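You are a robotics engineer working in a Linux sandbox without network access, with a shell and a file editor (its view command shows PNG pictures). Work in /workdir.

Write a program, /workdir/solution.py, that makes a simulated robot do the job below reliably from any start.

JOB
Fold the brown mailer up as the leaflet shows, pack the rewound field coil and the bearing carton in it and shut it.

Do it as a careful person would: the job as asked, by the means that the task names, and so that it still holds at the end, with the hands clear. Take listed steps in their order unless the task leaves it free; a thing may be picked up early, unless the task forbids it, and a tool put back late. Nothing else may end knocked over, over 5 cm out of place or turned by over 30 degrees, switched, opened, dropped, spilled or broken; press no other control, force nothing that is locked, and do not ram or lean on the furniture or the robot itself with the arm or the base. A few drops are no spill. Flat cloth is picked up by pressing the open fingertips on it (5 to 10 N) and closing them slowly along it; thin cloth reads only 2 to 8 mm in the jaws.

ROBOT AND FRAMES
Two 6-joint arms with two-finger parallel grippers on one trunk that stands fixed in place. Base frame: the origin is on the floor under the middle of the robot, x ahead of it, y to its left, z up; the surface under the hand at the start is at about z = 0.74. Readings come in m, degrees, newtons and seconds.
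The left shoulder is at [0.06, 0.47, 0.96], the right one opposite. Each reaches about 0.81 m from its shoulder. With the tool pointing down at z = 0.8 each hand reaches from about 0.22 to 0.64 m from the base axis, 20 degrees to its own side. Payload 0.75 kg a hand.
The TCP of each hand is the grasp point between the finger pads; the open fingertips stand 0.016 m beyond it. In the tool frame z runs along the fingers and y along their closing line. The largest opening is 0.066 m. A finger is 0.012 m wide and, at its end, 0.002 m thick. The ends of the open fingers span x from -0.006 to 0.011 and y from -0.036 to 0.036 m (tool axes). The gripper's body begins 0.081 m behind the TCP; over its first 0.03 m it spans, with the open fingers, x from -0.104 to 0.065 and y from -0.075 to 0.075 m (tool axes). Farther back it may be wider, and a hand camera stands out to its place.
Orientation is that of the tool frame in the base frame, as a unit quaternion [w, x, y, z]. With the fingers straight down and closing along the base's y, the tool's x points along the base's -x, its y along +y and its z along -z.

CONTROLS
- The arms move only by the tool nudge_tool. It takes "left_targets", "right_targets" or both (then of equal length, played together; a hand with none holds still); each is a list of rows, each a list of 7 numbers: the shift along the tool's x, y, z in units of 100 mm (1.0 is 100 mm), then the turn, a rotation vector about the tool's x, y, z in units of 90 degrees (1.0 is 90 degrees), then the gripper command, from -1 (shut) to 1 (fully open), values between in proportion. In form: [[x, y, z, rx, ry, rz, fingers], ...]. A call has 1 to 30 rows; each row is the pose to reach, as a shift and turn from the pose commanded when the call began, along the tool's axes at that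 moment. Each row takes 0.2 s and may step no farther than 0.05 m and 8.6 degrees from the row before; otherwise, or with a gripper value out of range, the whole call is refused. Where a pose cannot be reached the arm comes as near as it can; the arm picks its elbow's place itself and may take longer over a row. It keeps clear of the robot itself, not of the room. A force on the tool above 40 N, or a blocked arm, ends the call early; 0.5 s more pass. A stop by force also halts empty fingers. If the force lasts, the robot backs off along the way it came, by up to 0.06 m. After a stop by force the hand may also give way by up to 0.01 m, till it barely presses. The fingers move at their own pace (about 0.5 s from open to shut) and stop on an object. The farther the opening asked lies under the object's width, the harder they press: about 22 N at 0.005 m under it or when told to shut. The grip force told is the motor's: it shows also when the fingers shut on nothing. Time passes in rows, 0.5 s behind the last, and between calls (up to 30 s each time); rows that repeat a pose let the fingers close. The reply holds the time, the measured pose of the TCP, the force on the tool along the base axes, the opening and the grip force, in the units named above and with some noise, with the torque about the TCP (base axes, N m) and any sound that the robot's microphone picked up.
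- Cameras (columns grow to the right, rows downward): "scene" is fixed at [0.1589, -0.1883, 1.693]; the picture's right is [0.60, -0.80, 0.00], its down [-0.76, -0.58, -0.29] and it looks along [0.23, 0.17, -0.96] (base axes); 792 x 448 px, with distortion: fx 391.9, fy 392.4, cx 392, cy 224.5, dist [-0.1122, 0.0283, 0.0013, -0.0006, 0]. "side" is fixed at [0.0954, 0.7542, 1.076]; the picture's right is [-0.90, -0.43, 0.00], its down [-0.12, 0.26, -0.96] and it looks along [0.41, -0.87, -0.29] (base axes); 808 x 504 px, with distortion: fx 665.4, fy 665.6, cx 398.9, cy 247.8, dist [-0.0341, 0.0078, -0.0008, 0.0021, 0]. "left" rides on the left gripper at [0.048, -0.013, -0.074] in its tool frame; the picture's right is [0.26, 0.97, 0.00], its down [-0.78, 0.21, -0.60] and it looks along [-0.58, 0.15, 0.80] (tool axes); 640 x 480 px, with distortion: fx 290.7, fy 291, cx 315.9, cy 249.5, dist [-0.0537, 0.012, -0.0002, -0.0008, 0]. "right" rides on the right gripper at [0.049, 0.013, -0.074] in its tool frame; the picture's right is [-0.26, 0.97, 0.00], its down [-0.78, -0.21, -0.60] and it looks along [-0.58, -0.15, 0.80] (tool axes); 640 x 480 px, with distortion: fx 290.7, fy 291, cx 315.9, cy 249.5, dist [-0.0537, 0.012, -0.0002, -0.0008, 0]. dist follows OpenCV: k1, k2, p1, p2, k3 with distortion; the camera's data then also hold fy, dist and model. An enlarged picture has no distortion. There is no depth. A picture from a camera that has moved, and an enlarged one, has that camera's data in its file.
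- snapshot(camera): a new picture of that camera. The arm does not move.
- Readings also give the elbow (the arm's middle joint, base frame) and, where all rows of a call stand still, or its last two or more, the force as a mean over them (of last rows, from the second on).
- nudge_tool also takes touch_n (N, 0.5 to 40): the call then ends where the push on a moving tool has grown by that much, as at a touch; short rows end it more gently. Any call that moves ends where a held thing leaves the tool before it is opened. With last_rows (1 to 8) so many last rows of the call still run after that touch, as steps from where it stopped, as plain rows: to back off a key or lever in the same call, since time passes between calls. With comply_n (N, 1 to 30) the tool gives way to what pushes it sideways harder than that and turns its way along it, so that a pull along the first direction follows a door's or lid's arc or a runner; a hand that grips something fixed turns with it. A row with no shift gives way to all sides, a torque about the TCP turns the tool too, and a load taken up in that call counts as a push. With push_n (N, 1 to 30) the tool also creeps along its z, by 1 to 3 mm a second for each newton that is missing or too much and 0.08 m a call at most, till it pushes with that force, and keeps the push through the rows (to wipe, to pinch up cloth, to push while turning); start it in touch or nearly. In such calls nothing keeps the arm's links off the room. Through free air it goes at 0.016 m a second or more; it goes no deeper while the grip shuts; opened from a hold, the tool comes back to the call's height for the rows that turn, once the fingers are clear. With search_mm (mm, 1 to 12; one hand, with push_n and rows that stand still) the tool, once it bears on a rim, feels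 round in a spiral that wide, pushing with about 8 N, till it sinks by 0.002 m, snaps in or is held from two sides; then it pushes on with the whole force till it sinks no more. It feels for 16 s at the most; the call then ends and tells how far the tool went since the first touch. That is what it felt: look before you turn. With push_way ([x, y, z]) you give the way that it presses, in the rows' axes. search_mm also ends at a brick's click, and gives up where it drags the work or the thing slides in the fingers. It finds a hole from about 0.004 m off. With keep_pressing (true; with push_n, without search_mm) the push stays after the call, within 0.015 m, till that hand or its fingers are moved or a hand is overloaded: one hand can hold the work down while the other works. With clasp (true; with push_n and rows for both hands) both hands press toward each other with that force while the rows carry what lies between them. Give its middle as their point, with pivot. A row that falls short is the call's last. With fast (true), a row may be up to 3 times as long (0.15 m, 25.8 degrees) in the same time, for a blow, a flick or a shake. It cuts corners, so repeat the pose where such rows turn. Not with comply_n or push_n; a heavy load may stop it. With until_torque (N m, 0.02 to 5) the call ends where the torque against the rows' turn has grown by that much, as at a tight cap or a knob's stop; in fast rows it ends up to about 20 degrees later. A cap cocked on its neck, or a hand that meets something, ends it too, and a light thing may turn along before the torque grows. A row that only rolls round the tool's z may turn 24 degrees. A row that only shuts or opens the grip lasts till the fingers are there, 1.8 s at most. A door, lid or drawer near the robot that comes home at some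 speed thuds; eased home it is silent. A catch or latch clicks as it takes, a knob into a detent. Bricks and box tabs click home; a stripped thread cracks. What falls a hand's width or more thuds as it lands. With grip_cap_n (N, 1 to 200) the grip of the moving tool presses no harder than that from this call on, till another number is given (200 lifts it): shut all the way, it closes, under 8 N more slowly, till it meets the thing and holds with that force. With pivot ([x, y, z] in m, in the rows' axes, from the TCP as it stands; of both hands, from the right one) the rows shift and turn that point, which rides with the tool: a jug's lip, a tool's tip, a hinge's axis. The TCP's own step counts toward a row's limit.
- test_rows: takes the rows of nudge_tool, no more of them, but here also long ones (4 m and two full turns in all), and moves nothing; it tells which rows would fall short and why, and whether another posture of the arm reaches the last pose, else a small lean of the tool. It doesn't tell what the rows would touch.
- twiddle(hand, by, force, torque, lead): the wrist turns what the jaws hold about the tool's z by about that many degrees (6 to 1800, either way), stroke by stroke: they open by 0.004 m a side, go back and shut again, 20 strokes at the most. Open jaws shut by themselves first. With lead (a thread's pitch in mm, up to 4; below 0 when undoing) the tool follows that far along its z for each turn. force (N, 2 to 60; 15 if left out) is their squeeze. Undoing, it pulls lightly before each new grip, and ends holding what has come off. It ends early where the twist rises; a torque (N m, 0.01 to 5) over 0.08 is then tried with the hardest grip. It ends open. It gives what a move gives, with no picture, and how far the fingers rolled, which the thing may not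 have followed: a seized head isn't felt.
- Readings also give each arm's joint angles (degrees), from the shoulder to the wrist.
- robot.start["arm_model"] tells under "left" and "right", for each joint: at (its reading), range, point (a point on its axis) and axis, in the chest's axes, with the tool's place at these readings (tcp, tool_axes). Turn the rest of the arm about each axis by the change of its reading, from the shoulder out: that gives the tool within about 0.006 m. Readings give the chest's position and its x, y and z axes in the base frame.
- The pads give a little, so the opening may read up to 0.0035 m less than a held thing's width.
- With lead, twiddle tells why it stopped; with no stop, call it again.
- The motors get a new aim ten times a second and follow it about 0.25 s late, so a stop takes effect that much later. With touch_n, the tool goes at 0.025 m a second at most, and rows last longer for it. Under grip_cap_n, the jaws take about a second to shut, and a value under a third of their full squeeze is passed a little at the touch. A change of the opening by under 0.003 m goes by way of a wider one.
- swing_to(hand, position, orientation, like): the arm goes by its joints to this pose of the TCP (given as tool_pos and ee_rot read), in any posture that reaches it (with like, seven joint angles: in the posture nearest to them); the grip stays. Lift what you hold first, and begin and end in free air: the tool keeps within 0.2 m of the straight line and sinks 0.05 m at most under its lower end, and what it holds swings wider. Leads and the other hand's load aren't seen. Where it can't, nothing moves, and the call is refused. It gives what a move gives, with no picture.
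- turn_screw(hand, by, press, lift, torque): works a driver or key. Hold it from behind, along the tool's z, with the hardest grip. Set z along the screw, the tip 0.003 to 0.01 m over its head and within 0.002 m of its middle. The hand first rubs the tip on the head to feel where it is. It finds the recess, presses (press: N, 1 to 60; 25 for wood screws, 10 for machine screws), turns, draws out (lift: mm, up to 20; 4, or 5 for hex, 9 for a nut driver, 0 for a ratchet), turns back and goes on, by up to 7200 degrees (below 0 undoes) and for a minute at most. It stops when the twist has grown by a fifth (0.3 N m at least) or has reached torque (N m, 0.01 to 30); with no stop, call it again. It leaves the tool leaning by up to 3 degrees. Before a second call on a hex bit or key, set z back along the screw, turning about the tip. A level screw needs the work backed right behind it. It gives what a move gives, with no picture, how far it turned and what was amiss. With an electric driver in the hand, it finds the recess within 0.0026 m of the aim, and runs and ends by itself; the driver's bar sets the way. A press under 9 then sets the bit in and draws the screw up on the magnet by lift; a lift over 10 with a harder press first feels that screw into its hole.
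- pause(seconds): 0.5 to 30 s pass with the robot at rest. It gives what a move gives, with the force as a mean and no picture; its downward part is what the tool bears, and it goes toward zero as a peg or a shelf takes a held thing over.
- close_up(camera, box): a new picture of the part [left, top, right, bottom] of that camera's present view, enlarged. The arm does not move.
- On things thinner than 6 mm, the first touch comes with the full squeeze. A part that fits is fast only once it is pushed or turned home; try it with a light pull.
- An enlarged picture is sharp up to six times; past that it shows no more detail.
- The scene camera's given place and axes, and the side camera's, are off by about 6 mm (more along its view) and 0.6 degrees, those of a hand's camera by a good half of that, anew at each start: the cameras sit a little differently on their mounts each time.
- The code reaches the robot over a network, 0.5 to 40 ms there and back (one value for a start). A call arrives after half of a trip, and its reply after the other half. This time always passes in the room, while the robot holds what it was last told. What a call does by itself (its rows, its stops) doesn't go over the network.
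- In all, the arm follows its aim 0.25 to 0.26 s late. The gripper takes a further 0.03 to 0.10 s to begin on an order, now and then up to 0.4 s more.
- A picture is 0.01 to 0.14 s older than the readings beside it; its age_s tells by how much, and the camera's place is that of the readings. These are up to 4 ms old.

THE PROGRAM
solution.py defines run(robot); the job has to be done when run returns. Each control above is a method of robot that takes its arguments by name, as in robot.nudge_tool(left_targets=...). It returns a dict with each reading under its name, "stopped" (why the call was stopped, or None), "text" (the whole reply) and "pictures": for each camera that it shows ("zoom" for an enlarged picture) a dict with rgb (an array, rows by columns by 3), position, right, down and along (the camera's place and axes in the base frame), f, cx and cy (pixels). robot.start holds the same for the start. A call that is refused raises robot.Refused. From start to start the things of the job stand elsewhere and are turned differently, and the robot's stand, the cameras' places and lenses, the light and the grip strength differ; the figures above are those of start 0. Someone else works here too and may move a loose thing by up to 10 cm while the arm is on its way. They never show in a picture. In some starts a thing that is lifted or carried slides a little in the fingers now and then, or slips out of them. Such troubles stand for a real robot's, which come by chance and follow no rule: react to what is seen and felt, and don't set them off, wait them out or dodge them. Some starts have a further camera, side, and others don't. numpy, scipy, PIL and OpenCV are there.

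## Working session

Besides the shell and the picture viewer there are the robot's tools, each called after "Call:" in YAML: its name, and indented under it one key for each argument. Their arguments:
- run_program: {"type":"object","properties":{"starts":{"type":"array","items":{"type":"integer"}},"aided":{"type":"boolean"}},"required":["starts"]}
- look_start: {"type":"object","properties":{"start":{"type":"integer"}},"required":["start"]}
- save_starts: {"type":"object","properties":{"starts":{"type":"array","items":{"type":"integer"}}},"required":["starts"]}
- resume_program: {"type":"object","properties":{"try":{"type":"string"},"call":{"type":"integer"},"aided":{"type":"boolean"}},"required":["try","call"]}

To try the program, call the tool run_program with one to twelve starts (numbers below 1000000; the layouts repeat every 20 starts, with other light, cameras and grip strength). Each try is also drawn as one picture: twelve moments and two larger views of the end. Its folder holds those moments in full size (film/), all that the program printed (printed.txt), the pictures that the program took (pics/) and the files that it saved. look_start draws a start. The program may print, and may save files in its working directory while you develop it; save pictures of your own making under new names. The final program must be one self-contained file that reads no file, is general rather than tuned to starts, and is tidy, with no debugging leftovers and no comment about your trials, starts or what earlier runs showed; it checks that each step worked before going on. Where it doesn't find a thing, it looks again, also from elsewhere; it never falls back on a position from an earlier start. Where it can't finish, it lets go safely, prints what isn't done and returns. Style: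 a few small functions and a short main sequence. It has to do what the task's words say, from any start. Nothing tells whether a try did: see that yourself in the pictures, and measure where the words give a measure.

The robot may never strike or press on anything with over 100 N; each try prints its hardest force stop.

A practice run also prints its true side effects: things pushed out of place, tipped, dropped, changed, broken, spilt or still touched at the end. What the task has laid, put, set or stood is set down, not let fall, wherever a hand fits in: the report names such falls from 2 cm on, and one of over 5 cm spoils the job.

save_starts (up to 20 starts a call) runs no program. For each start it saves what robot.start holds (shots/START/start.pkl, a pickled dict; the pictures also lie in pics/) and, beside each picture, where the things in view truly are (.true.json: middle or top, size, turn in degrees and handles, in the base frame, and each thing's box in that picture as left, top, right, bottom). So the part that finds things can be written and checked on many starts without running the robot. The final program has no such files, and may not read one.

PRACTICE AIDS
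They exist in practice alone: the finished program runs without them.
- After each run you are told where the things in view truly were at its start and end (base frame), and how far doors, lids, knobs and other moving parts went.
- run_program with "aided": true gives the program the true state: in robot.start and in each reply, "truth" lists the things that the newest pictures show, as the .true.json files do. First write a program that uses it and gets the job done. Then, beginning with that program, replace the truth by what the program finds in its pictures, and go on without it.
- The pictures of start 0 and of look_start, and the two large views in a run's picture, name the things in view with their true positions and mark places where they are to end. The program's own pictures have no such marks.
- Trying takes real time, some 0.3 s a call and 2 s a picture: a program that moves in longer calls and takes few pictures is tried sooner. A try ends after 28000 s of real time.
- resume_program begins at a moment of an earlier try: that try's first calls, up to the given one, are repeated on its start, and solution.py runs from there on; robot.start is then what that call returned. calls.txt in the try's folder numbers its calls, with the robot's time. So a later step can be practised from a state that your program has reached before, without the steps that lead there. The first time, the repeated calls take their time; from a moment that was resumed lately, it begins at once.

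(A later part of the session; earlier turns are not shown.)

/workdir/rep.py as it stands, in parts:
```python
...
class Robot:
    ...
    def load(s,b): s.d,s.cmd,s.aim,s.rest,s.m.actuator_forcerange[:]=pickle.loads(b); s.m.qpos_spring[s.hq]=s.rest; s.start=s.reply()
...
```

```bash
cd /workdir && cat vis0.py && cat old/e2.py && cat old/ctl.py
```

```text
import numpy as np, cv2
from scipy.spatial.transform import Rotation as Rot
from scipy.ndimage import map_coordinates
HALF=[(286.5,0),(286.5,57),(284.9,65),(280.4,71.5),(274,76),(266,77.5),(229,77.5),(229,82.7),(222.5,82.7),(203.5,136),(169,136),(153,125),(138,112),(128.5,99.5),(124.5,90),(123,82.7),(119.6,82.7),(119.6,90.5),(118,90.5),(116,116.7),(101,142),(63.5,142),(59.6,139),(59.6,92),(58,96),(58,157),(54,157),(54,163),(51,224.2),(40,224.2),(39,226.5),(19,226.5),(18,224.2),(0,224.2)]
FRONT=[(-u,v) for u,v in HALF[17:-1]][::-1]+[(-119.6,11),(-114,9.6),(-110,5.6),(-108.6,0)]
def outline():
    h=HALF+FRONT; P=np.array(h+[(u,-v) for u,v in h[::-1][1:-1]],float)
    L=[P]
    for a in (1,-1):
        for b in (1,-1):
            s=np.array([(17.8,84.4),(17.8,89),(41.7,89),(41.7,84.4)])*[a,b]
            L.append(s if a*b>0 else s[::-1])
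    pts=[];nor=[]
    for P in L:
        for a,b in zip(P,np.roll(P,-1,0)):
            d=np.linalg.norm(b-a)
            if d<6: continue
            n=max(1,int((d-3)/4)); t=(b-a)/d
            for k in range(n): pts.append(a+t*(1.5+(d-3)*(k+.5)/n)); nor.append([t[1],-t[0]])
    return np.c_[pts,np.full(len(pts),3.)]/1000,np.c_[nor,np.zeros(len(pts))]
def project(c,X):
    x=X[...,0]/X[...,2]; y=X[...,1]/X[...,2]
    if 'dist' in c:
        k1,k2,p1,p2,k3=c['dist']; r=np.minimum(x*x+y*y,3); f=1+k1*r+k2*r*r+k3*r**3
        x,y=x*f+2*p1*x*y+p2*(r+2*x*x),y*f+p1*(r+2*y*y)+2*p2*x*y
    return np.stack([x*c['f']+c['cx'],y*c.get('fy',c['f'])+c['cy']],-1)
def cam(c): 
    R=np.stack([c['right'],c['down'],c['along']],1); u,_,v=np.linalg.svd(R); return np.array(c['position']),u@v
def feat(c):
    im=c['rgb'].astype('f4'); s=im.sum(2)
    dark=cv2.dilate(cv2.morphologyEx((s<0.45*np.percentile(s,80)).astype('u1'),cv2.MORPH_OPEN,np.ones((5,5))),np.ones((7,7)))
    f=(im[...,0]-im[...,1])/(cv2.GaussianBlur(cv2.dilate(s,np.ones((5,5))),(0,0),3)+20)
    return cv2.GaussianBlur(f,(0,0),0.7),dark
def fit(c,R,t,draw=None):
    """R,t: blank in camera frame"""
    f,dark=feat(c); P,N=outline(); H,W=f.shape
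    R0,t0=R.copy(),t.copy()
    for rng,wid in ((30,6),(30,6),(20,4),(12,3),(8,2),(5,1),(3,1),(3,1),(2.5,1)):
        X=P@R.T+t; ok=X[:,2]>0.03; x=project(c,X); tn=project(c,(P+np.cross([0,0,1],N)*1e-3)@R.T+t)-x
        n=np.stack([tn[:,1],-tn[:,0]],1); n/=np.linalg.norm(n,axis=1)[:,None]; n*=np.sign(((project(c,(P+N*1e-3)@R.T+t)-x)*n).sum(1))[:,None]
        ok&=(x[:,0]>3)&(x[:,0]<W-4)&(x[:,1]>3)&(x[:,1]<H-4)
        d=np.arange(-rng,rng+.1,.5); S=x[:,None]+n[:,None]*d[None,:,None]
        smp=lambda im,S,o=1: map_coordinates(im,[S[...,1],S[...,0]],order=o,mode='nearest')
        g=cv2.GaussianBlur(f,(0,0),wid/2) if wid>1 else f
        G=smp(g,S-n[:,None]*wid)-smp(g,S+n[:,None]*wid); D=(smp(dark,S+n[:,None]*wid,0)>0)|(smp(dark,S,0)>0); G[D]=0
        k=np.argmax(G*np.exp(-0.5*(d/rng)**2),1); i=np.arange(len(k)); m=G[i,k]; ok&=(m>0.012)&(k>0)&(k<len(d)-1)
        k=np.clip(k,1,len(d)-2); a,b=G[i,k-1],G[i,k+1]; ok&=(a>0)&(b>0)&(smp(dark,x,0)==0); off=d[k]+.5*np.clip(.5*(a-b)/(a+b-2*m-1e-9),-1,1)
        tg=x+n*off[:,None]
        for it in range(6):
            X=P[ok]@R.T+t; x0=project(c,X); e=((tg[ok]-x0)*n[ok]).sum(1)
            J=np.stack([((project(c,X+dd*1e-5)-x0)*n[ok]).sum(1)/1e-5 for dd in [np.cross(v,X) for v in np.eye(3)]+list(np.eye(3))],1)
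            w=1/(1+(e/(rng/6))**2)**2; pr=np.diag([1/0.07**2]*3+[1/0.008**2]*3)*(rng/3)**2
            cur=np.r_[Rot.from_matrix(R@R0.T).as_rotvec(),t-R@R0.T@t0]
            A=J.T@(J*w[:,None]); s=np.linalg.solve(A+pr,J.T@(w*e)-pr@cur); dR=Rot.from_rotvec(s[:3]).as_matrix(); R=dR@R; t=dR@t+s[3:]
    if draw:
        im=cv2.resize(c['rgb'][...,::-1],None,fx=2,fy=2)
        for p,o in zip(project(c,P@R.T+t),ok):
            if abs(p).max()<1e4: cv2.circle(im,(int(p[0]*2+1),int(p[1]*2+1)),2,(0,255,0) if o else (0,0,255),-1)
        cv2.imwrite(draw,im)
    return R,t,(np.abs(e)<1).sum(),np.median(np.abs(e)),np.linalg.inv(A+pr)*0.25,(P[ok],N[ok],e,X[:,2])
def clamp(b,a,u,cap,fz,top):
    g=61; T=lambda t: b.M@rx(D(t))@frame([0,0,-1],[0,1,0]); t0=-3; Rl=T(t0); f=np.array([0,0,-fz])
    b.go(a,tipat(b,[u,85,30],Rl,g,-1),Rl,g,grip_cap_n=200); b.settle(a)
    b.go(a,tipat(b,[u,85,8],Rl,g,-1),step=0.01); b.settle(a)
    b.go(a,tipat(b,[u,85,3],Rl,g,-1),step=0.003,learn=False,force=f,rest=True)
    b.go(a,a.aim()[0],g=0,hold=0,learn=False,grip_cap_n=cap,force=f,rest=True)
    g=a.opening; v=85+(61-g)/2
    b.run({a:[(tipat(b,[u,v,3],T(th),g,-1),T(th),0) for th in np.linspace(4,top,7)]},force=f); show(b,a,f'rot')
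    b.go(a,a.aim()[0],g=66,hold=0,learn=False); show(b,a,'open')
    b.go(a,a.aim()[0]+b.M@[0,0.03,0.06])
    b.go(a,a.aim()[0]+b.M@[0,0.03,0.02],T(0))
def ang(b,n): return {t['name']:t for t in b.last['truth']}['brown mailer '+n]['now']
def exp(b):
    L,R=b.L,b.R
    warm(b)
    clamp(b,L,82,8,10,40); u=85
    Rr=tool(b,[0,0.8,-1],[1,0,0])
    b.go(R,tipat(b,[60,-60,30],Rr,0),Rr,50); b.settle(R)
    b.go(R,tipat(b,[60,-60,6],Rr,0),learn=False,step=0.01,rest=True,force=np.array([0,0,-8]))
    b.zoom('side',W(b,[u,90,30]),0.1); n='left back ear'
    Rl=tool(b,[0,-1,-1.1],[1,0,0])
    arc=lambda th,r: (tipat(b,[u,90+r*np.cos(D(th))+6*np.sin(D(th)),2+r*np.sin(D(th))-6*np.cos(D(th))],Rl,0),Rl,0)
    b.go(L,tipat(b,[u,160,60],Rl,0),Rl,0,grip_cap_n=200)
    import time
    for top,wait in ((105,0),(105,0),(105,10),(105,30),(105,60),(105,120),(105,120)):
        a=ang(b,n); a0=a-12
        if a<30: b.go(L,tipat(b,[u,160,6],Rl,0)); b.go(L,tipat(b,[u,143,6],Rl,0)); b.run({L:[arc(th,52-th/8) for th in (20,30,40,50)]}); a0=60
        else: b.run({L:[arc(a0-5,70),arc(a0,45)]})
        b.run({L:[arc(th,43) for th in np.linspace(a0,top,8)]},hold=1); p=ang(b,n); t0=time.time()
        for k in range(0,wait,30): b.take(b.r.pause(seconds=min(30,wait)))
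        p2=ang(b,n); t0=time.time()-t0
        b.run({L:[arc(th,r) for th,r in zip(np.linspace(top,35,6),np.linspace(43,70,6))]}); r=ang(b,n)
        b.take(b.r.pause(seconds=5)); print(top,wait,'peak',p,p2,'rest',r,ang(b,n),round(t0,1),state(b))
    for k in range(3): b.take(b.r.pause(seconds=30)); print('recover',ang(b,n))
    Rl=tool(b,[0,0,-1],[1,0,0])
    for top in (50,25,5):
        a=ang(b,n)
        b.go(L,tipat(b,[u,120,90],Rl,0),Rl); b.go(L,tipat(b,[u,70,80],Rl,0),Rl)
        arc=lambda th,r: (tipat(b,[u,90+r*np.cos(D(th))-6*np.sin(D(th)),2+r*np.sin(D(th))+4*np.cos(D(th))],Rl,0),Rl,0)
        b.run({L:[arc(th,40) for th in np.linspace(a+20,top,10)]},hold=1); p=ang(b,n)
        b.run({L:[arc(th,40) for th in np.linspace(top,110,10)]}); b.go(L,tipat(b,[u,70,80],Rl,0),Rl); print('reverse',top,p,ang(b,n))
import pickle
from scipy.spatial.transform import Rotation as Rot
def quat(q): return Rot.from_quat([q[1],q[2],q[3],q[0]]).as_matrix()
def rv(R): return Rot.from_matrix(R).as_rotvec()
def ev(w): return Rot.from_rotvec(w).as_matrix()
D=np.radians
DOWN=np.diag([-1.,1,-1])
def frame(z,y):
    z=np.array(z,float); z/=np.linalg.norm(z); y=np.array(y,float); y-=z*(y@z); y/=np.linalg.norm(y)
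    return np.stack([np.cross(y,z),y,z],1)
LIM=D(np.array([[-175,175],[-104,70],[2,178],[-175,175],[-105,126],[-175,175]]))
def skew(v): return np.array([[0,-v[2],v[1]],[v[2],0,-v[0]],[-v[1],v[0],0]])
KJ=np.array([43,265,227,10.4,60,10.4])
MID=np.array([0.35,0,0.85])
class Arm:
    """x: error of the commanded pose (6), dead band (6), constant lag (6), sag by weight (3), band by weight (2)"""
    def __init__(s,h,r):
        s.h=h; s.off=np.zeros(6); s.op=66.; s.side=np.zeros(6)
        s.x=np.r_[np.zeros(6),D([.15,.7,.45,.25,.2,.2]),np.zeros(11)]
        s.P=np.diag(np.r_[np.zeros(6),D([.06,.2,.15,.1,.1,.1]),D([.05,.2,.15,.05,.1,.05]),D([.5,.3,.2]),D([.2,.2])]**2)
        s.read(r); s.sync()
    def read(s,r):
        s.rp=np.array(r[s.h+'_tool_pos']); s.rR=quat(r[s.h+'_ee_rot']); q=rdq(r,s.h)
        s.q=q+np.linalg.lstsq(np.vstack([jac(s.h,q)*np.array([1e4]*3+[1e3]*3)[:,None],np.eye(6)*2e3]),np.r_[(s.rp-fk(s.h,q)[0])*1e4,rv(s.rR@fk(s.h,q)[1].T)*1e3,np.zeros(6)],rcond=None)[0]
        s.F=np.array(r[s.h+'_contact_force']); s.opening=r[s.h+'_opening']*1000
    def sync(s):
        s.cp=fk(s.h,s.q); s.cmd=s.q.copy(); s.des=s.q.copy(); s.P[:6]=0; s.P[:,:6]=0; s.P[:6,:6]=np.diag([0.004]*3+[0.01]*3)**2
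    def basis(s,q,side):
        p,R,o,a=chain(s.h,q); g=np.cross(a,p-0.12*R[:,2]-o)[:,2]*-1; G=np.zeros((6,5))
        G[1,0]=g[1]/0.5; G[2,1]=g[2]/0.3; G[4,2]=g[4]/0.08; G[1,3]=-side[1]*(abs(g[1])/0.5-1); G[2,4]=-side[2]*(abs(g[2])/0.3-1)
        return np.hstack([-np.diag(side),np.eye(6),G])
    def lag(s,q,side): return s.basis(q,side)@s.x[6:]
    def learn(s,start):
        mv=((np.abs(s.q-start)>D(0.1))|((s.des-s.q)*s.side>0))&(s.side!=0)
        p,R=fk(s.h,s.q); J=jac(s.h,s.q); E=np.block([[np.eye(3),-skew(p-MID)],[np.zeros((3,3)),np.eye(3)]])
        H=np.hstack([E,J@s.basis(s.q,s.side)]); y=np.r_[p-s.cp[0],rv(R@s.cp[1].T)]-H@s.x
        N=J@np.diag((D([.05,.12,.1,.12,.1,.12])*np.where(mv,1,8))**2)@J.T+np.diag([2e-4]*3+[1e-3]*3)**2
        s.P[6:,6:]+=np.diag(D([.005]*6+[.01,.03,.03,.02,.02,.02]+[0]*5)**2)
        K=s.P@H.T@np.linalg.inv(H@s.P@H.T+N); s.x+=K@y; s.P-=K@H@s.P
        d=E@s.x[:6]; s.cp=(s.cp[0]+d[:3],ev(d[3:])@s.cp[1]); s.x[:6]=0; s.cmd=ik(s.h,*s.cp,s.cmd)
    def pose(s): return fk(s.h,s.q+s.off)
    def aim(s): return fk(s.h,s.des+s.off)
class Bot:
    def __init__(s,robot):
        s.r=robot; s.last=robot.start; s.L=Arm('left',s.last); s.R=Arm('right',s.last); s.log=[]; s.truth={}; s.take(s.last)
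    def take(s,r):
        s.last=r; s.L.read(r); s.R.read(r)
        for t in r.get('truth',[]): s.truth[t['name']]=t
        s.log.append(dict({k:v for k,v in r.items() if k not in('pictures',)},cmd={a.h:(a.cmd.copy(),a.des.copy(),a.side.copy(),a.q.copy(),a.x.copy()) for a in (s.L,s.R)}))
    def run(s,paths,learn=False,hold=0,rest=False,force=None,**kw):
        """paths: arm -> list of (p,R,opening mm), one per row"""
        n=max(len(P) for P in paths.values()); seq={}
        for a,P in paths.items():
            P=list(P)+[P[-1]]*(n-len(P)+hold); q=a.des; play=a.q.copy(); side=a.side.copy(); seq[a]=[]
            for p,R,g in P:
                q=ik(a.h,p,R,q+a.off)-a.off
                if (q<LIM[:,0]).any() or (q>LIM[:,1]).any(): raise RuntimeError(f'LIMIT {a.h} {np.degrees(q).round()}')
                d=q-play; mv=np.abs(d)>D(0.04); side[mv]=np.sign(d[mv]); play[mv]=q[mv]
                push=0 if force is None else jac(a.h,q)[:3].T@force/KJ
                seq[a].append((q,side.copy(),q-a.lag(q,side)+push,g))
            if rest: seq[a].append((q,side*0,q-a.lag(q,side*0)+push,g))
        rows=[]; prev={a:a.cmd for a in seq}
        for k in range(n+hold+rest):
            m=1
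            for a in seq:
                (p0,R0),(p1,R1)=fk(a.h,prev[a]),fk(a.h,seq[a][k][2]); m=max(m,int(np.ceil(np.linalg.norm(p1-p0)/0.048)),int(np.ceil(np.linalg.norm(rv(R0.T@R1))/D(8.3))))
            for j in range(1,m+1): rows.append({a:(*seq[a][k][:2],prev[a]+(seq[a][k][2]-prev[a])*j/m,seq[a][k][3]) for a in seq})
            prev={a:seq[a][k][2] for a in seq}
        start={a:a.q.copy() for a in seq}
        for i in range(0,len(rows),30):
            arg={}
            for a in seq:
                p0,R0=a.cp; T=[]
                for row in rows[i:i+30]:
                    a.des,a.side,a.cmd,a.op=row[a]; p,R=a.cp=fk(a.h,a.cmd); T.append([*map(float,R0.T@(p-p0)*10),*map(float,rv(R0.T@R)/(np.pi/2)),float(np.clip(a.op/33-1,-1,1))])
                arg[a.h+'_targets']=T
            s.take(s.r.nudge_tool(**arg,**kw))
            odd=[k for k in s.last if 'hand' in k]
            if s.last['stopped'] or odd:
                print('STOP',s.last['stopped'],[(k,s.last[k]) for k in odd])
                for a in seq: a.sync()
                return False
        if learn:
            for a in seq: a.learn(start[a])
        return True
    def line(s,a,p,R=None,g=None,step=0.03,turn=7,start=None):
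        p0,R0=start or a.aim(); R=R0 if R is None else R; w=rv(R0.T@R); g=a.op if g is None else g
        n=max(1,int(np.ceil(np.linalg.norm(p-p0)/step)),int(np.ceil(np.linalg.norm(w)/D(turn))))
        return [(p0+(p-p0)*k/n,R0@ev(w*k/n),g) for k in range(1,n+1)]
    def go(s,a,p,R=None,g=None,step=0.03,learn=True,hold=1,**kw): return s.run({a:s.line(a,np.array(p),R,g,step)},learn=learn,hold=hold,**kw)
    def settle(s,a,tol=0.0006,n=4):
        for k in range(n):
            p,R=a.aim()
            if np.linalg.norm(a.pose()[0]-p)<tol: break
            s.run({a:[(p,R,a.op)]},learn=True,hold=1)
    def pic(s,cam):
        r=s.r.snapshot(camera=cam)
        for t in r.get('truth',[]): s.truth[t['name']]=t
        return r['pictures'][cam]
    def zoom(s,cam,P,r):
        c=s.r.start['pictures'][cam]; X=np.array(P)-c['position']; z=X@c['along']; x=X@c['right']/z*c['f']+c['cx']; y=X@c['down']/z*c['f']+c['cy']; k=r*c['f']/z
        H,W=c['rgb'].shape[:2]; r=s.r.close_up(camera=cam,box=[int(max(0,x-k*W/H)),int(max(0,y-k)),int(min(W,x+k*W/H)),int(min(H,y+k))])
        for t in r.get('truth',[]): s.truth[t['name']]=t
        return r['pictures']['zoom']
SHORT={'front wall':'F','back wall':'B','left front ear':'lfe','right front ear':'rfe','left back ear':'lbe','right back ear':'rbe','left outer wall':'lo','left wall top':'lt','left inner wall':'li','right outer wall':'ro','right wall top':'rt','right inner wall':'ri','lid':'lid','left lid wing':'lw','right lid wing':'rw','tuck flap':'tk'}
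def state(b):
    T={t['name']:t for t in b.last.get('truth',[])}; m=T.get('brown mailer',{})
    return f"{m.get('centre')} y{m.get('yaw')} t{m.get('tilt')} "+' '.join(f"{v}={T['brown mailer '+k]['now']:.0f}" for k,v in SHORT.items() if 'brown mailer '+k in T and abs(T['brown mailer '+k]['now'])>0.5)
def show(b,a,tag=''):
    print(f"{tag} t{b.last['t']} e{np.round(b.M.T@(a.pose()[0]-a.aim()[0])*1000,1)} {tips(b,a)} F{np.round(b.M.T@a.F)} op{a.opening:.1f} g{b.last[a.h+'_grip_force']}",state(b))
def tipat(b,uvz,R,op,f=0):
    """TCP so that the tip of finger f (+1,-1,0) is at uvz (mm, mailer frame)"""
    return b.o+b.M@np.array(uvz)/1000-R@np.array([2.5,f*op/2,15.3])/1000
```

```bash
cd /workdir && cat old/e0.py old/e1.py old/e3.py; cat tmp/fing.py tmp/cal.py tmp/cal2.py; cat mont.py last.sh; ls start0/pics shots/0 shots/0/pics; ls runs/012_start0 runs/012_start0/*; cat runs/012_start0/calls.txt | head -50
```

```text
def setup(robot):
    np.set_printoptions(precision=1,suppress=True,linewidth=190)
    b=Bot(robot); b.L.off=D([-1.6,0.51,-0.66,3.6,-0.21,1.78]); b.R.off=D([-0.11,-0.13,0.37,0.46,-0.49,-2.74])
    b.M=rz(np.arctan2(0.22+0.144,0.282-0.417)-np.pi/2); b.o=np.array([0.3494,0.0378,0.74])
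    return b
def tool(b,z,y): return b.M@frame(z,y)
def W(b,uvz): return b.o+b.M@np.array(uvz)/1000
def run(robot):
    b=setup(robot)
    try: exp(b)
    finally: pickle.dump(b.log,open('log.pkl','wb'))
def warm(b):
    L,R=b.L,b.R
    b.run({L:b.line(L,np.array([0.3,0.38,1.0]),DOWN),R:b.line(R,np.array([0.3,-0.35,1.0]),DOWN,66)},learn=True,hold=1)
    b.pic('scene')
    for k in ([0.4,0.3,0.9],[0.33,0.2,0.95],[0.32,0.25,0.86]):
        b.run({L:b.line(L,np.array(k),DOWN),R:b.line(R,np.array(k)*[1,-1,1],DOWN,66)},learn=True,hold=1)
def tips(b,a):
    p,R=a.pose(); return ' '.join(str(np.round(b.M.T@(p+R@np.array([2.5,f*a.opening/2,15.3])/1000-b.o)*1000,1)) for f in (-1,1))
def exp(b):
    L,R=b.L,b.R
    b.run({L:b.line(L,np.array([0.3,0.38,1.0]),DOWN),R:b.line(R,np.array([0.3,-0.35,1.0]),DOWN,66)},learn=True,hold=1)
    b.pic('scene')
    for k in ([0.4,0.3,0.9],[0.33,0.2,0.95],[0.32,0.25,0.86]):
        b.run({L:b.line(L,np.array(k),DOWN),R:b.line(R,np.array(k)*[1,-1,1],DOWN,66)},learn=True,hold=1)
    Rr=tool(b,[0,0.7,-1],[1,0,0])
    b.go(R,tipat(b,[0,-50,30],Rr,0),Rr,66); b.settle(R)
    b.go(R,tipat(b,[0,-50,8],Rr,0),step=0.01); b.settle(R)
    b.go(R,tipat(b,[0,-50,-7],Rr,0),learn=False,step=0.01,rest=True); show(b,R,'R')
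    T=lambda t: b.M@ry(-D(t))@rx(-D(20))@frame([0,0,-1],[1,0,0]); g=60; Rl=b.M@ry(-D(20))@frame([0,0,-1],[1,0,0]); v=40
    T=lambda t: b.M@ry(-D(t))@frame([0,0,-1],[1,0,0])
    b.go(L,tipat(b,[-124,v,30],Rl,g,-1),Rl,g); show(b,L); b.settle(L)
    b.go(L,tipat(b,[-123,v,5],Rl,g,-1),step=0.01); b.settle(L); show(b,L,'L above')
    b.go(L,tipat(b,[-123,v,0],Rl,g,-1),step=0.003,learn=False); show(b,L,'L down')
    b.go(L,L.aim()[0],g=0,hold=4,learn=False,grip_cap_n=7); show(b,L,'shut'); print(b.last['left_grip_force'])
    g=L.opening
    for th in (15,30,45,60):
        r=63; Rl=T(20-th*0.9); b.go(L,tipat(b,[-56.5-r*np.cos(D(th)),v,1.5+r*np.sin(D(th))],Rl,g,-1),Rl,learn=False,step=0.005,hold=0); show(b,L,f'L {th}')
    b.zoom('side',W(b,[-50,0,50]),0.13)
    b.go(L,L.aim()[0],g=66,hold=2,learn=False); show(b,L,'open')
    b.go(L,L.aim()[0]+b.M@[0,0.02,0.06]); show(b,L,'off')
    for k in range(2): b.take(b.r.pause(seconds=5)); show(b,L,'wait')
    b.zoom('side',W(b,[-50,0,50]),0.13)
def exp(b):
    L,R=b.L,b.R
    b.run({L:b.line(L,np.array([0.35,0.2,0.9]),DOWN),R:b.line(R,np.array([0.35,-0.3,0.95]),DOWN,66)},learn=True,hold=1)
    def T(turn,lean,pitch): return ry(-D(pitch))@rx(-D(lean))@rz(D(turn))@np.diag([1.,-1,-1])
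    def row(a,p,Rr): p0,R0=a.cp; return [*map(float,R0.T@(p-p0)*10),*map(float,rv(R0.T@Rr)/(np.pi/2)),1.]
    first=True
    for o in ((180,0,0),(90,0,0),(270,0,0),(90,0,20),(180,0,20),(90,45,0),(90,0,-20),(10,0,0)):
        Rr=T(*o); tip=lambda x,z=0.745: np.array([x,0.06,z])-Rr[:,2]*0.0155
        pre=[row(L,tip(0.3,0.85),T((180+o[0])/2,0,0)),row(L,tip(0.3),Rr)]
        r=b.r.test_rows(left_targets=pre+[row(L,tip(x),Rr) for x in np.arange(0.29,0.12,-0.01)])
        print(o,r['text'][:(900 if first else 260)]); first=False
    for tl,tr in ((180,180),(90,270),(270,90)):
        RL,RR=T(tl,0,0),T(tr,0,0)
        r=b.r.test_rows(left_targets=[row(L,np.array([0.28,y,0.85]),RL) for y in np.arange(0.15,0.0,-0.005)[:29]],right_targets=[row(R,np.array([0.28,-y,0.85]),RR) for y in np.arange(0.15,0.0,-0.005)[:29]])
        print(tl,tr,r['text'][:260])
    b.pic('scene')
    b.go(L,[0.3,0.25,0.9],T(90,60,0)); b.pic('left'); b.pic('side')
    b.go(L,[0.3,0.2,0.9],T(0,0,0)); b.pic('left'); b.zoom('side',[0.3,0.2,0.97],0.13)
    b.go(L,[0.3,0.2,0.9],T(110,0,0)); b.zoom('side',[0.3,0.2,0.97],0.13)
    b.go(L,[0.3,0.2,0.9],T(200,0,0)); b.zoom('side',[0.3,0.2,0.97],0.13)
import pickle,numpy as np,sys
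sys.path.insert(0,'.')
from kin import *; from lib0 import quat; from vis0 import *
from scipy.optimize import least_squares
from scipy.sparse import lil_matrix
np.set_printoptions(precision=2,suppress=True,linewidth=190)
def pts(g,op):
    xa,xb,y0,z0,t,a1,a2,b1,b2=g; P=[];Q=[]
    for s in (1,-1):
        A=np.array([xa,op/2+y0,z0]);B=np.array([xb,op/2+y0,z0]);C=np.array([xb,op/2+y0+t,z0])
        for f in np.linspace(.2,.8,6): P.append((A+(B-A)*f)*[1,s,1]); Q.append((B-A)*[1,s,1]*s)
        for d in np.linspace(3,40,10): P.append((A+d*np.array([a1,a2,-1]))*[1,s,1]); Q.append(-np.array([a1,a2,-1])*[1,s,1]*s)
        for d in np.linspace(3,30,10): P.append((C+d*np.array([b1,b2,-1]))*[1,s,1]); Q.append(np.array([b1,b2,-1])*[1,s,1]*s)
    return np.array(P)/1000,np.array(Q)/np.linalg.norm(Q,axis=1)[:,None]/1000
D=[]
for i in range(20):
    s=pickle.load(open(f'shots/{i}/start.pkl','rb'))
    for h in ('left','right'):
        c=s['pictures'][h]; p,C=cam(c); R=quat(s[h+'_ee_rot']).as_matrix(); D.append(dict(c=c,p=R.T@(p-s[h+'_tool_pos']),C=R.T@C,op=s[h+'_opening']*1000,h=h,i=i))
for h in ('left','right'):
    print(h,np.mean([d['p'] for d in D if d['h']==h],0)*1000,np.std([d['p'] for d in D if d['h']==h],0)*1000,np.mean([d['C'] for d in D if d['h']==h],0).round(4).tolist(),np.mean([d['op'] for d in D if d['h']==h]))
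def view(d,m,P): return project(d['c'],(P-d['p']-m[:3]/1000)@(d['C']@Rot.from_rotvec(np.radians(m[3:])).as_matrix()))
g=np.array([-3,7,0,16,1.2,-.3,.09,.3,.44]); Ms=np.zeros((40,6))
for rng in (30,20,10,4,3):
    obs=[]
    for d,m in zip(D,Ms):
        P,Q=pts(g,65.9); x=view(d,m,P); t=view(d,m,P+Q)-x; n=np.stack([t[:,1],-t[:,0]],1); n/=np.linalg.norm(n,axis=1)[:,None]
        if d is D[0] and rng==30: print(x[[0,6,16]],n[[0,6,16]])
        f=np.log(cv2.GaussianBlur(d['c']['rgb'].astype('f4').mean(2),(0,0),0.6)+(20 if rng>5 else 300)); k=np.arange(-rng,rng+.1,.25)
        S=x[:,None]+n[:,None]*k[None,:,None]; sm=lambda S: map_coordinates(f,[S[...,1],S[...,0]],order=1,mode='nearest')
        G=sm(S+n[:,None])-sm(S-n[:,None]); j=G.argmax(1); obs.append((x+n*k[j][:,None],n,G.max(1)>0.02))
    def res(v):
        P,_=pts(v[:9],65.9); M=v[9:].reshape(40,6)
        return np.concatenate([np.r_[((view(d,m,P)-o[0])*o[1]).sum(1)*o[2],m/np.array([2.5]*3+[.25]*3)*0.5] for d,m,o in zip(D,M,obs)])
    sp=lil_matrix((58*40,249)); sp[:,:9]=1
    for i in range(40): sp[58*i:58*i+58,9+6*i:15+6*i]=1
    r=least_squares(res,np.r_[g,Ms.ravel()],jac_sparsity=sp,loss='cauchy',f_scale=max(rng/4,1),x_scale='jac',max_nfev=40); g=r.x[:9]; Ms=r.x[9:].reshape(40,6)
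    print(rng,np.round(g,3).tolist(),np.median(abs(r.fun)))
print(Ms[:8]); print(Ms.mean(0),Ms.std(0)); print(np.median(abs(r.fun.reshape(40,58)),1))
for k in (0,1): print(D[k]['C']@Ms[k,3:])
import pickle,numpy as np,sys
sys.path.insert(0,'.')
from kin import *; from lib0 import quat
from scipy.spatial.transform import Rotation as Rot
np.set_printoptions(precision=2,suppress=True,linewidth=190)
am,T,log,pics=pickle.load(open('runs/005_start0/cal.pkl','rb'))
D=pickle.load(open('tmp/pnp.pkl','rb'))
def sk(v): return np.array([[0,-v[2],v[1]],[v[2],0,-v[0]],[-v[1],v[0],0]])
for H in ('left','right'):
  for use in (['cam','const'],['cam','joint'],['cam','const','joint'],['cam','const','joint','grav'],['cam','const','joint','back'],['cam','const','lin'],['cam','const','joint','lin'],['cam','const','joint','grav','back']):
    A=[];y=[]
    for h,k,q,p,C,pt,Ct,n,e,cov in D:
        if h!=H or n<100: continue
        tp,R=fk(h,q); tp=np.array(log[k][1][h+'_tool_pos']); J=jac(h,q); tt=pt+Ct@C.T@(tp-p)
        y.append(np.r_[(tt-tp)*1000,Rot.from_matrix(Ct@C.T).as_rotvec()*100])
        S=np.diag([1000]*3+[100]*3); d=np.pi/180
        dq=np.sign(q-rdq(log[k-1][1],h))
        _,_,o,a=chain(h,q); g=np.array([np.cross(a[j],tp-0.1*R[:,2]-o[j])[2] for j in range(6)])
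        B={'cam':np.block([[R*1e-3,sk(p-tp)@R*d],[np.zeros((3,3)),R*d]]),'const':np.diag([1e-3]*3+[d]*3),'joint':J*d,'grav':(J*g/0.3*d)[:,1:5],'back':J*dq*d,
           'lin':np.hstack([np.diag([1e-3]*3+[d]*3)*x/0.1 for x in tp-[0.35,0,0.85]])}
        A.append(S@np.hstack([B[u] for u in use]))
    A=np.array(A);y=np.array(y); a=A.reshape(-1,A.shape[2]); x=np.linalg.solve(a.T@a+0.003*np.eye(a.shape[1]),a.T@y.ravel()); r=y-A@x
    print(H,use,'res mm',r[:,:3].std(0),'deg',r[:,3:].std(0)*0.573)
    if 'lin' not in use: print('     ',x)
import pickle,numpy as np,sys
sys.path.insert(0,'.')
from kin import *; from lib0 import quat
from scipy.spatial.transform import Rotation as Rot
from scipy.optimize import least_squares
np.set_printoptions(precision=2,suppress=True,linewidth=190)
am,T,log,pics=pickle.load(open('runs/005_start0/cal.pkl','rb'))
D=pickle.load(open('tmp/pnp.pkl','rb'))
for H in ('left','right'):
    O=[]
    for h,k,q,p,C,pt,Ct,n,e,cov in D:
        if h!=H or n<100: continue
        tp,R=fk(h,q); O.append((q,R.T@(p-tp),R.T@C,pt,Ct))
    mp=np.mean([o[1] for o in O],0); mC=Rot.from_matrix([o[2] for o in O]).mean().as_matrix()
    def res(x):
        r=[]
        for q,_,_,pt,Ct in O:
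            tp,R=fk(H,q+np.radians(x[:6])); r.append(np.r_[(tp+R@(mp+x[6:9]/1000)-pt)*1000,Rot.from_matrix(R@mC@Rot.from_rotvec(np.radians(x[9:])).as_matrix()@Ct.T).as_rotvec()*200])
        return np.r_[np.ravel(r),x[9:]/0.3*0.5]
    r=least_squares(res,np.zeros(12)); print(H,mp*1000,r.x,r.fun[:-3].reshape(-1,6).std(0))
import sys,cv2,numpy as np
def mont(files,out,cols=2,w=800,crop=None,label=True):
    ims=[]
    for f in files:
        im=cv2.imread(f) if isinstance(f,str) else f
        if crop: im=im[crop[1]:crop[3],crop[0]:crop[2]]
        im=cv2.resize(im,(w,int(im.shape[0]*w/im.shape[1])),interpolation=cv2.INTER_AREA if w<im.shape[1] else cv2.INTER_CUBIC)
        if label and isinstance(f,str): cv2.putText(im,f.split('/')[-1][:-4],(4,16),0,0.55,(0,255,255),1,cv2.LINE_AA)
        ims.append(im)
    h=max(i.shape[0] for i in ims)
    ims=[np.pad(i,((0,h-i.shape[0]),(0,0),(0,0))) for i in ims]
    while len(ims)%cols: ims.append(ims[0]*0)
    cv2.imwrite(out,np.vstack([np.hstack(ims[k:k+cols]) for k in range(0,len(ims),cols)]))
if __name__=='__main__':
    mont(sys.argv[3:],'tmp/a.png',int(sys.argv[1]),int(sys.argv[2]))
#!/bin/bash
cd /workdir; ls -d runs/* | sort -V | tail -${1:-1}
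shots/0:
pics
start.pkl

shots/0/pics:
000_left.json
000_left.png
000_left.true.json
000_right.json
000_right.png
000_right.true.json
000_scene.json
000_scene.png
000_scene.true.json
000_side.json
000_side.png
000_side.true.json

start0/pics:
000_left.json
000_left.png
000_right.json
000_right.png
000_scene.json
000_scene.png
000_side.json
000_side.png
runs/012_start0/calls.txt
runs/012_start0/film.png
runs/012_start0/log.pkl
runs/012_start0/printed.txt
runs/012_start0/solution.py

runs/012_start0:
calls.txt
film
film.png
log.pkl
pics
printed.txt
solution.py

runs/012_start0/film:
00_0s.png
01_3s.png
02_8s.png
03_14s.png
04_19s.png
05_24s.png
06_24s.png
07_30s.png
08_35s.png
09_41s.png
10_47s.png
11_47s.png

runs/012_start0/pics:
000_left.json
000_left.png
000_right.json
000_right.png
000_scene.json
000_scene.png
000_side.json
000_side.png
002_scene.json
002_scene.png
021_left.json
021_left.png
025_left.json
025_left.png
026_zoom.json
026_zoom.png
042_left.json
042_left.png
046_left.json
046_left.png
047_zoom.json
047_zoom.png
1 2.9 s nudge_tool
2 2.9 s snapshot
3 4.9 s nudge_tool
4 6.6 s nudge_tool
5 8.2 s nudge_tool
6 9.9 s nudge_tool
7 10.8 s nudge_tool
8 11.8 s nudge_tool
9 12.7 s nudge_tool
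10 13.6 s nudge_tool
11 14.9 s nudge_tool
12 15.9 s nudge_tool
13 16.8 s nudge_tool
14 17.7 s nudge_tool
15 18.6 s nudge_tool
16 20.0 s nudge_tool
17 20.9 s nudge_tool
18 20.9 s snapshot
19 22.3 s nudge_tool
20 23.7 s nudge_tool
21 23.7 s snapshot
22 23.8 s close_up
23 25.0 s nudge_tool
24 26.4 s nudge_tool
25 28.1 s nudge_tool
26 30.2 s nudge_tool
27 31.2 s nudge_tool
28 32.1 s nudge_tool
29 33.4 s nudge_tool
30 34.4 s nudge_tool
31 35.3 s nudge_tool
32 36.2 s nudge_tool
33 37.1 s nudge_tool
34 38.5 s nudge_tool
35 39.4 s nudge_tool
36 39.4 s snapshot
37 41.1 s nudge_tool
38 42.7 s nudge_tool
39 42.7 s snapshot
40 42.8 s close_up
41 44.0 s nudge_tool
42 45.4 s nudge_tool
43 47.3 s nudge_tool
```

View /workdir/start0/pics/000_scene.png

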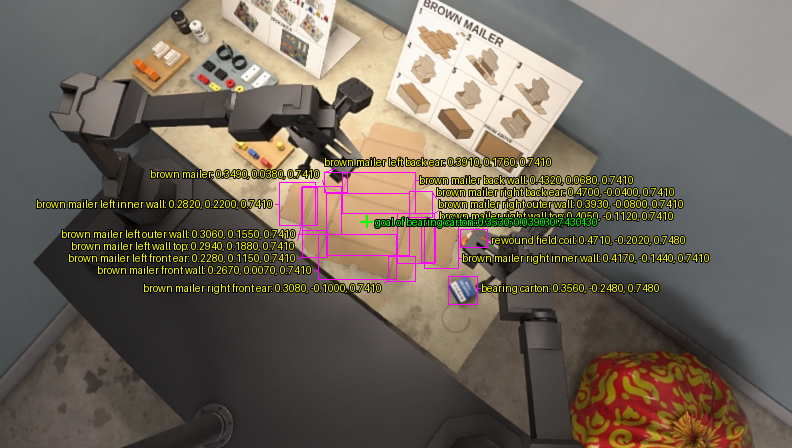

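View /workdir/start0/pics/000_side.png

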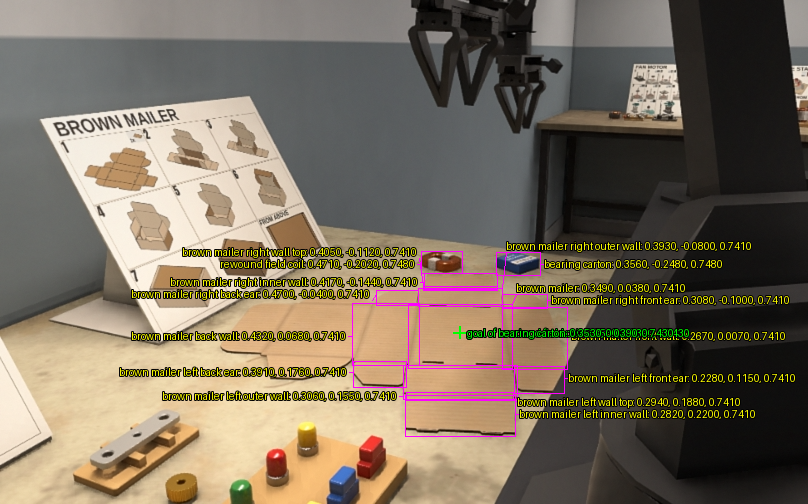

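```bash
cd /workdir && python3 - <<'E'
import json,glob
for i in range(20):
    T={}
    for f in glob.glob(f'shots/{i}/pics/*.true.json'):
        d=json.load(open(f)); 
        for t in (d if isinstance(d,list) else d.get('things',d.get('truth'))): T[t['name']]=t
    o=[(n,[round(x*1000) for x in t.get('centre',t.get('top',[0,0,0]))],[round(x*1000) for x in t.get('size',[])]) for n,t in T.items() if 'mailer' not in n and 'coil' not in n and 'carton' not in n]
    m=T.get('brown mailer',{})
    print(i,m.get('centre'),round((m.get('yaw',0)+90+180)%360-180),[ (T[k]['centre'][:2],T[k]['yaw']) for k in ('rewound field coil','bearing carton') if k in T],o[:3])
print(json.dumps(T['rewound field coil']),json.dumps(T['brown mailer']),json.dumps(T['brown mailer front wall']))
E
cat tmp/lay.py; python3 tmp/lay.py; ls -la tmp/*.png | grep -v fit
```

```text
0 [0.349, 0.038, 0.741] 20 [([0.471, -0.202], -18.0), ([0.356, -0.248], -115.0)] []
1 [0.311, 0.044, 0.741] 15 [([0.356, -0.258], 170.0), ([0.528, -0.261], -93.0)] []
2 [0.35, 0.012, 0.741] 19 [([0.318, -0.228], -27.0), ([0.516, -0.27], 117.0)] []
3 [0.322, 0.032, 0.741] -8 [([0.31, -0.239], 51.0), ([0.452, -0.216], -142.0)] []
4 [0.412, 0.117, 0.741] 32 [([0.37, -0.232], -41.0), ([0.576, -0.221], 27.0)] []
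5 [0.261, 0.075, 0.741] 16 [([0.477, -0.209], -117.0), ([0.218, -0.255], 61.0)] []
6 [0.332, 0.026, 0.741] -11 [([0.389, -0.285], -169.0), ([0.453, -0.202], 5.0)] []
7 [0.311, 0.04, 0.741] 14 [([0.549, -0.237], 142.0), ([0.314, -0.246], 126.0)] []
8 [0.327, -0.017, 0.741] 4 [([0.544, -0.228], -84.0), ([0.383, -0.321], 1.0)] []
9 [0.359, 0.019, 0.741] 27 [([0.416, -0.328], -153.0), ([0.573, -0.227], -112.0)] [('red link plug', [360, 299, 762], [30, 12, 33])]
10 [0.335, 0.07, 0.741] 7 [([0.321, -0.271], -28.0), ([0.548, -0.238], 106.0)] []
11 [0.326, 0.068, 0.741] 18 [([0.378, -0.264], 74.0), ([0.498, -0.265], -146.0)] []
12 [0.325, 0.065, 0.741] 32 [([0.327, -0.199], -5.0), ([0.461, -0.206], 80.0)] []
13 [0.286, -0.042, 0.741] 33 [([0.484, -0.219], 115.0), ([0.246, -0.235], 39.0)] []
14 [0.341, 0.061, 0.741] 21 [([0.521, -0.225], -3.0), ([0.347, -0.245], -27.0)] []
15 [0.278, 0.011, 0.741] 0 [([0.442, -0.24], 140.0), ([0.226, -0.24], 171.0)] []
16 [0.361, 0.065, 0.741] 14 [([0.349, -0.248], -16.0), ([0.624, -0.226], 38.0)] []
17 [0.341, 0.041, 0.741] -9 [([0.321, -0.257], 3.0), ([0.431, -0.251], 37.0)] []
18 [0.321, 0.079, 0.741] -16 [([0.536, -0.235], 105.0), ([0.399, -0.268], -93.0)] []
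19 [0.312, 0.057, 0.741] -22 [([0.274, -0.252], -120.0), ([0.387, -0.237], -105.0)] []
{"name": "rewound field coil", "centre": [0.274, -0.252, 0.748], "size": [0.062, 0.046, 0.017], "yaw": -120.0, "tilt": 0, "foot_top_z": [0.74, 0.757], "box": [-12, -2, 70, 74]} {"name": "brown mailer", "centre": [0.312, 0.057, 0.741], "size": [0.186, 0.113, 0.003], "yaw": -112.0, "tilt": 0, "foot_top_z": [0.74, 0.743], "box": [225, 22, 405, 194]} {"name": "brown mailer front wall", "centre": [0.231, 0.09, 0.741], "moves": "turns", "axis": [0.38, 0.93, 0.0], "pivot": [0.26, 0.078, 0.741], "now": 0.0, "shut_open": [90.0, 0.0], "box": [269, -7, 441, 121]}
import sys,pickle,json,glob,numpy as np,cv2
sys.path.insert(0,'.')
from vis0 import *
from mont import mont
ims=[]; names={}
for s in range(20):
    st=pickle.load(open(f'shots/{s}/start.pkl','rb')); c=st['pictures']['scene']
    T=json.load(open(glob.glob(f'shots/{s}/pics/*scene.true.json')[0]))
    T=T if isinstance(T,list) else T.get('things',T)
    for t in T:
        if 'mailer ' not in t['name']: names.setdefault(t['name'],[]).append((s,t.get('centre'),t.get('yaw')))
    p,R=cam(c); k=500
    y,x=np.meshgrid(np.arange(0.55,-0.55,-1/k),np.arange(0.9,0.05,-1/k)); P=np.stack([x,y,x*0+0.74],-1)
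    m=project(c,(P-p)@R).astype('f4'); im=cv2.remap(c['rgb'][...,::-1],m[...,0],m[...,1],cv2.INTER_LINEAR)
    h=HALF+FRONT; O=np.array(h+[(u,-v) for u,v in h[::-1][1:-1]],float)/1000+[0.33,0]
    cv2.polylines(im,[np.c_[(0.55-O[:,1])*k,(0.9-O[:,0])*k].astype('i4')],True,(0,255,0),1)
    cv2.putText(im,str(s),(5,20),0,0.7,(0,255,255),2); ims.append(im)
mont(ims,'tmp/a.png',5,400)
for n,v in names.items(): print(n,len(v),v[:2])
brown mailer 20 [(0, [0.349, 0.038, 0.741], -70.0), (1, [0.311, 0.044, 0.741], -75.0)]
rewound field coil 20 [(0, [0.471, -0.202, 0.748], -18.0), (1, [0.356, -0.258, 0.748], 170.0)]
bearing carton 20 [(0, [0.356, -0.248, 0.748], -115.0), (1, [0.528, -0.261, 0.748], -93.0)]
red link plug 1 [(9, [0.36, 0.299, 0.762], -90.0)]
-rw-r--r-- 1 agent agent 3301237 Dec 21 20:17 tmp/a.png
-rw-r--r-- 1 agent agent 1324157 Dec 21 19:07 tmp/b.png
-rw-r--r-- 1 agent agent 2955898 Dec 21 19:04 tmp/m0.png
-rw-r--r-- 1 agent agent 3067719 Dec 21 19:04 tmp/m12.png
-rw-r--r-- 1 agent agent 1024275 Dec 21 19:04 tmp/m18.png
-rw-r--r-- 1 agent agent 2961306 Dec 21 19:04 tmp/m6.png
```

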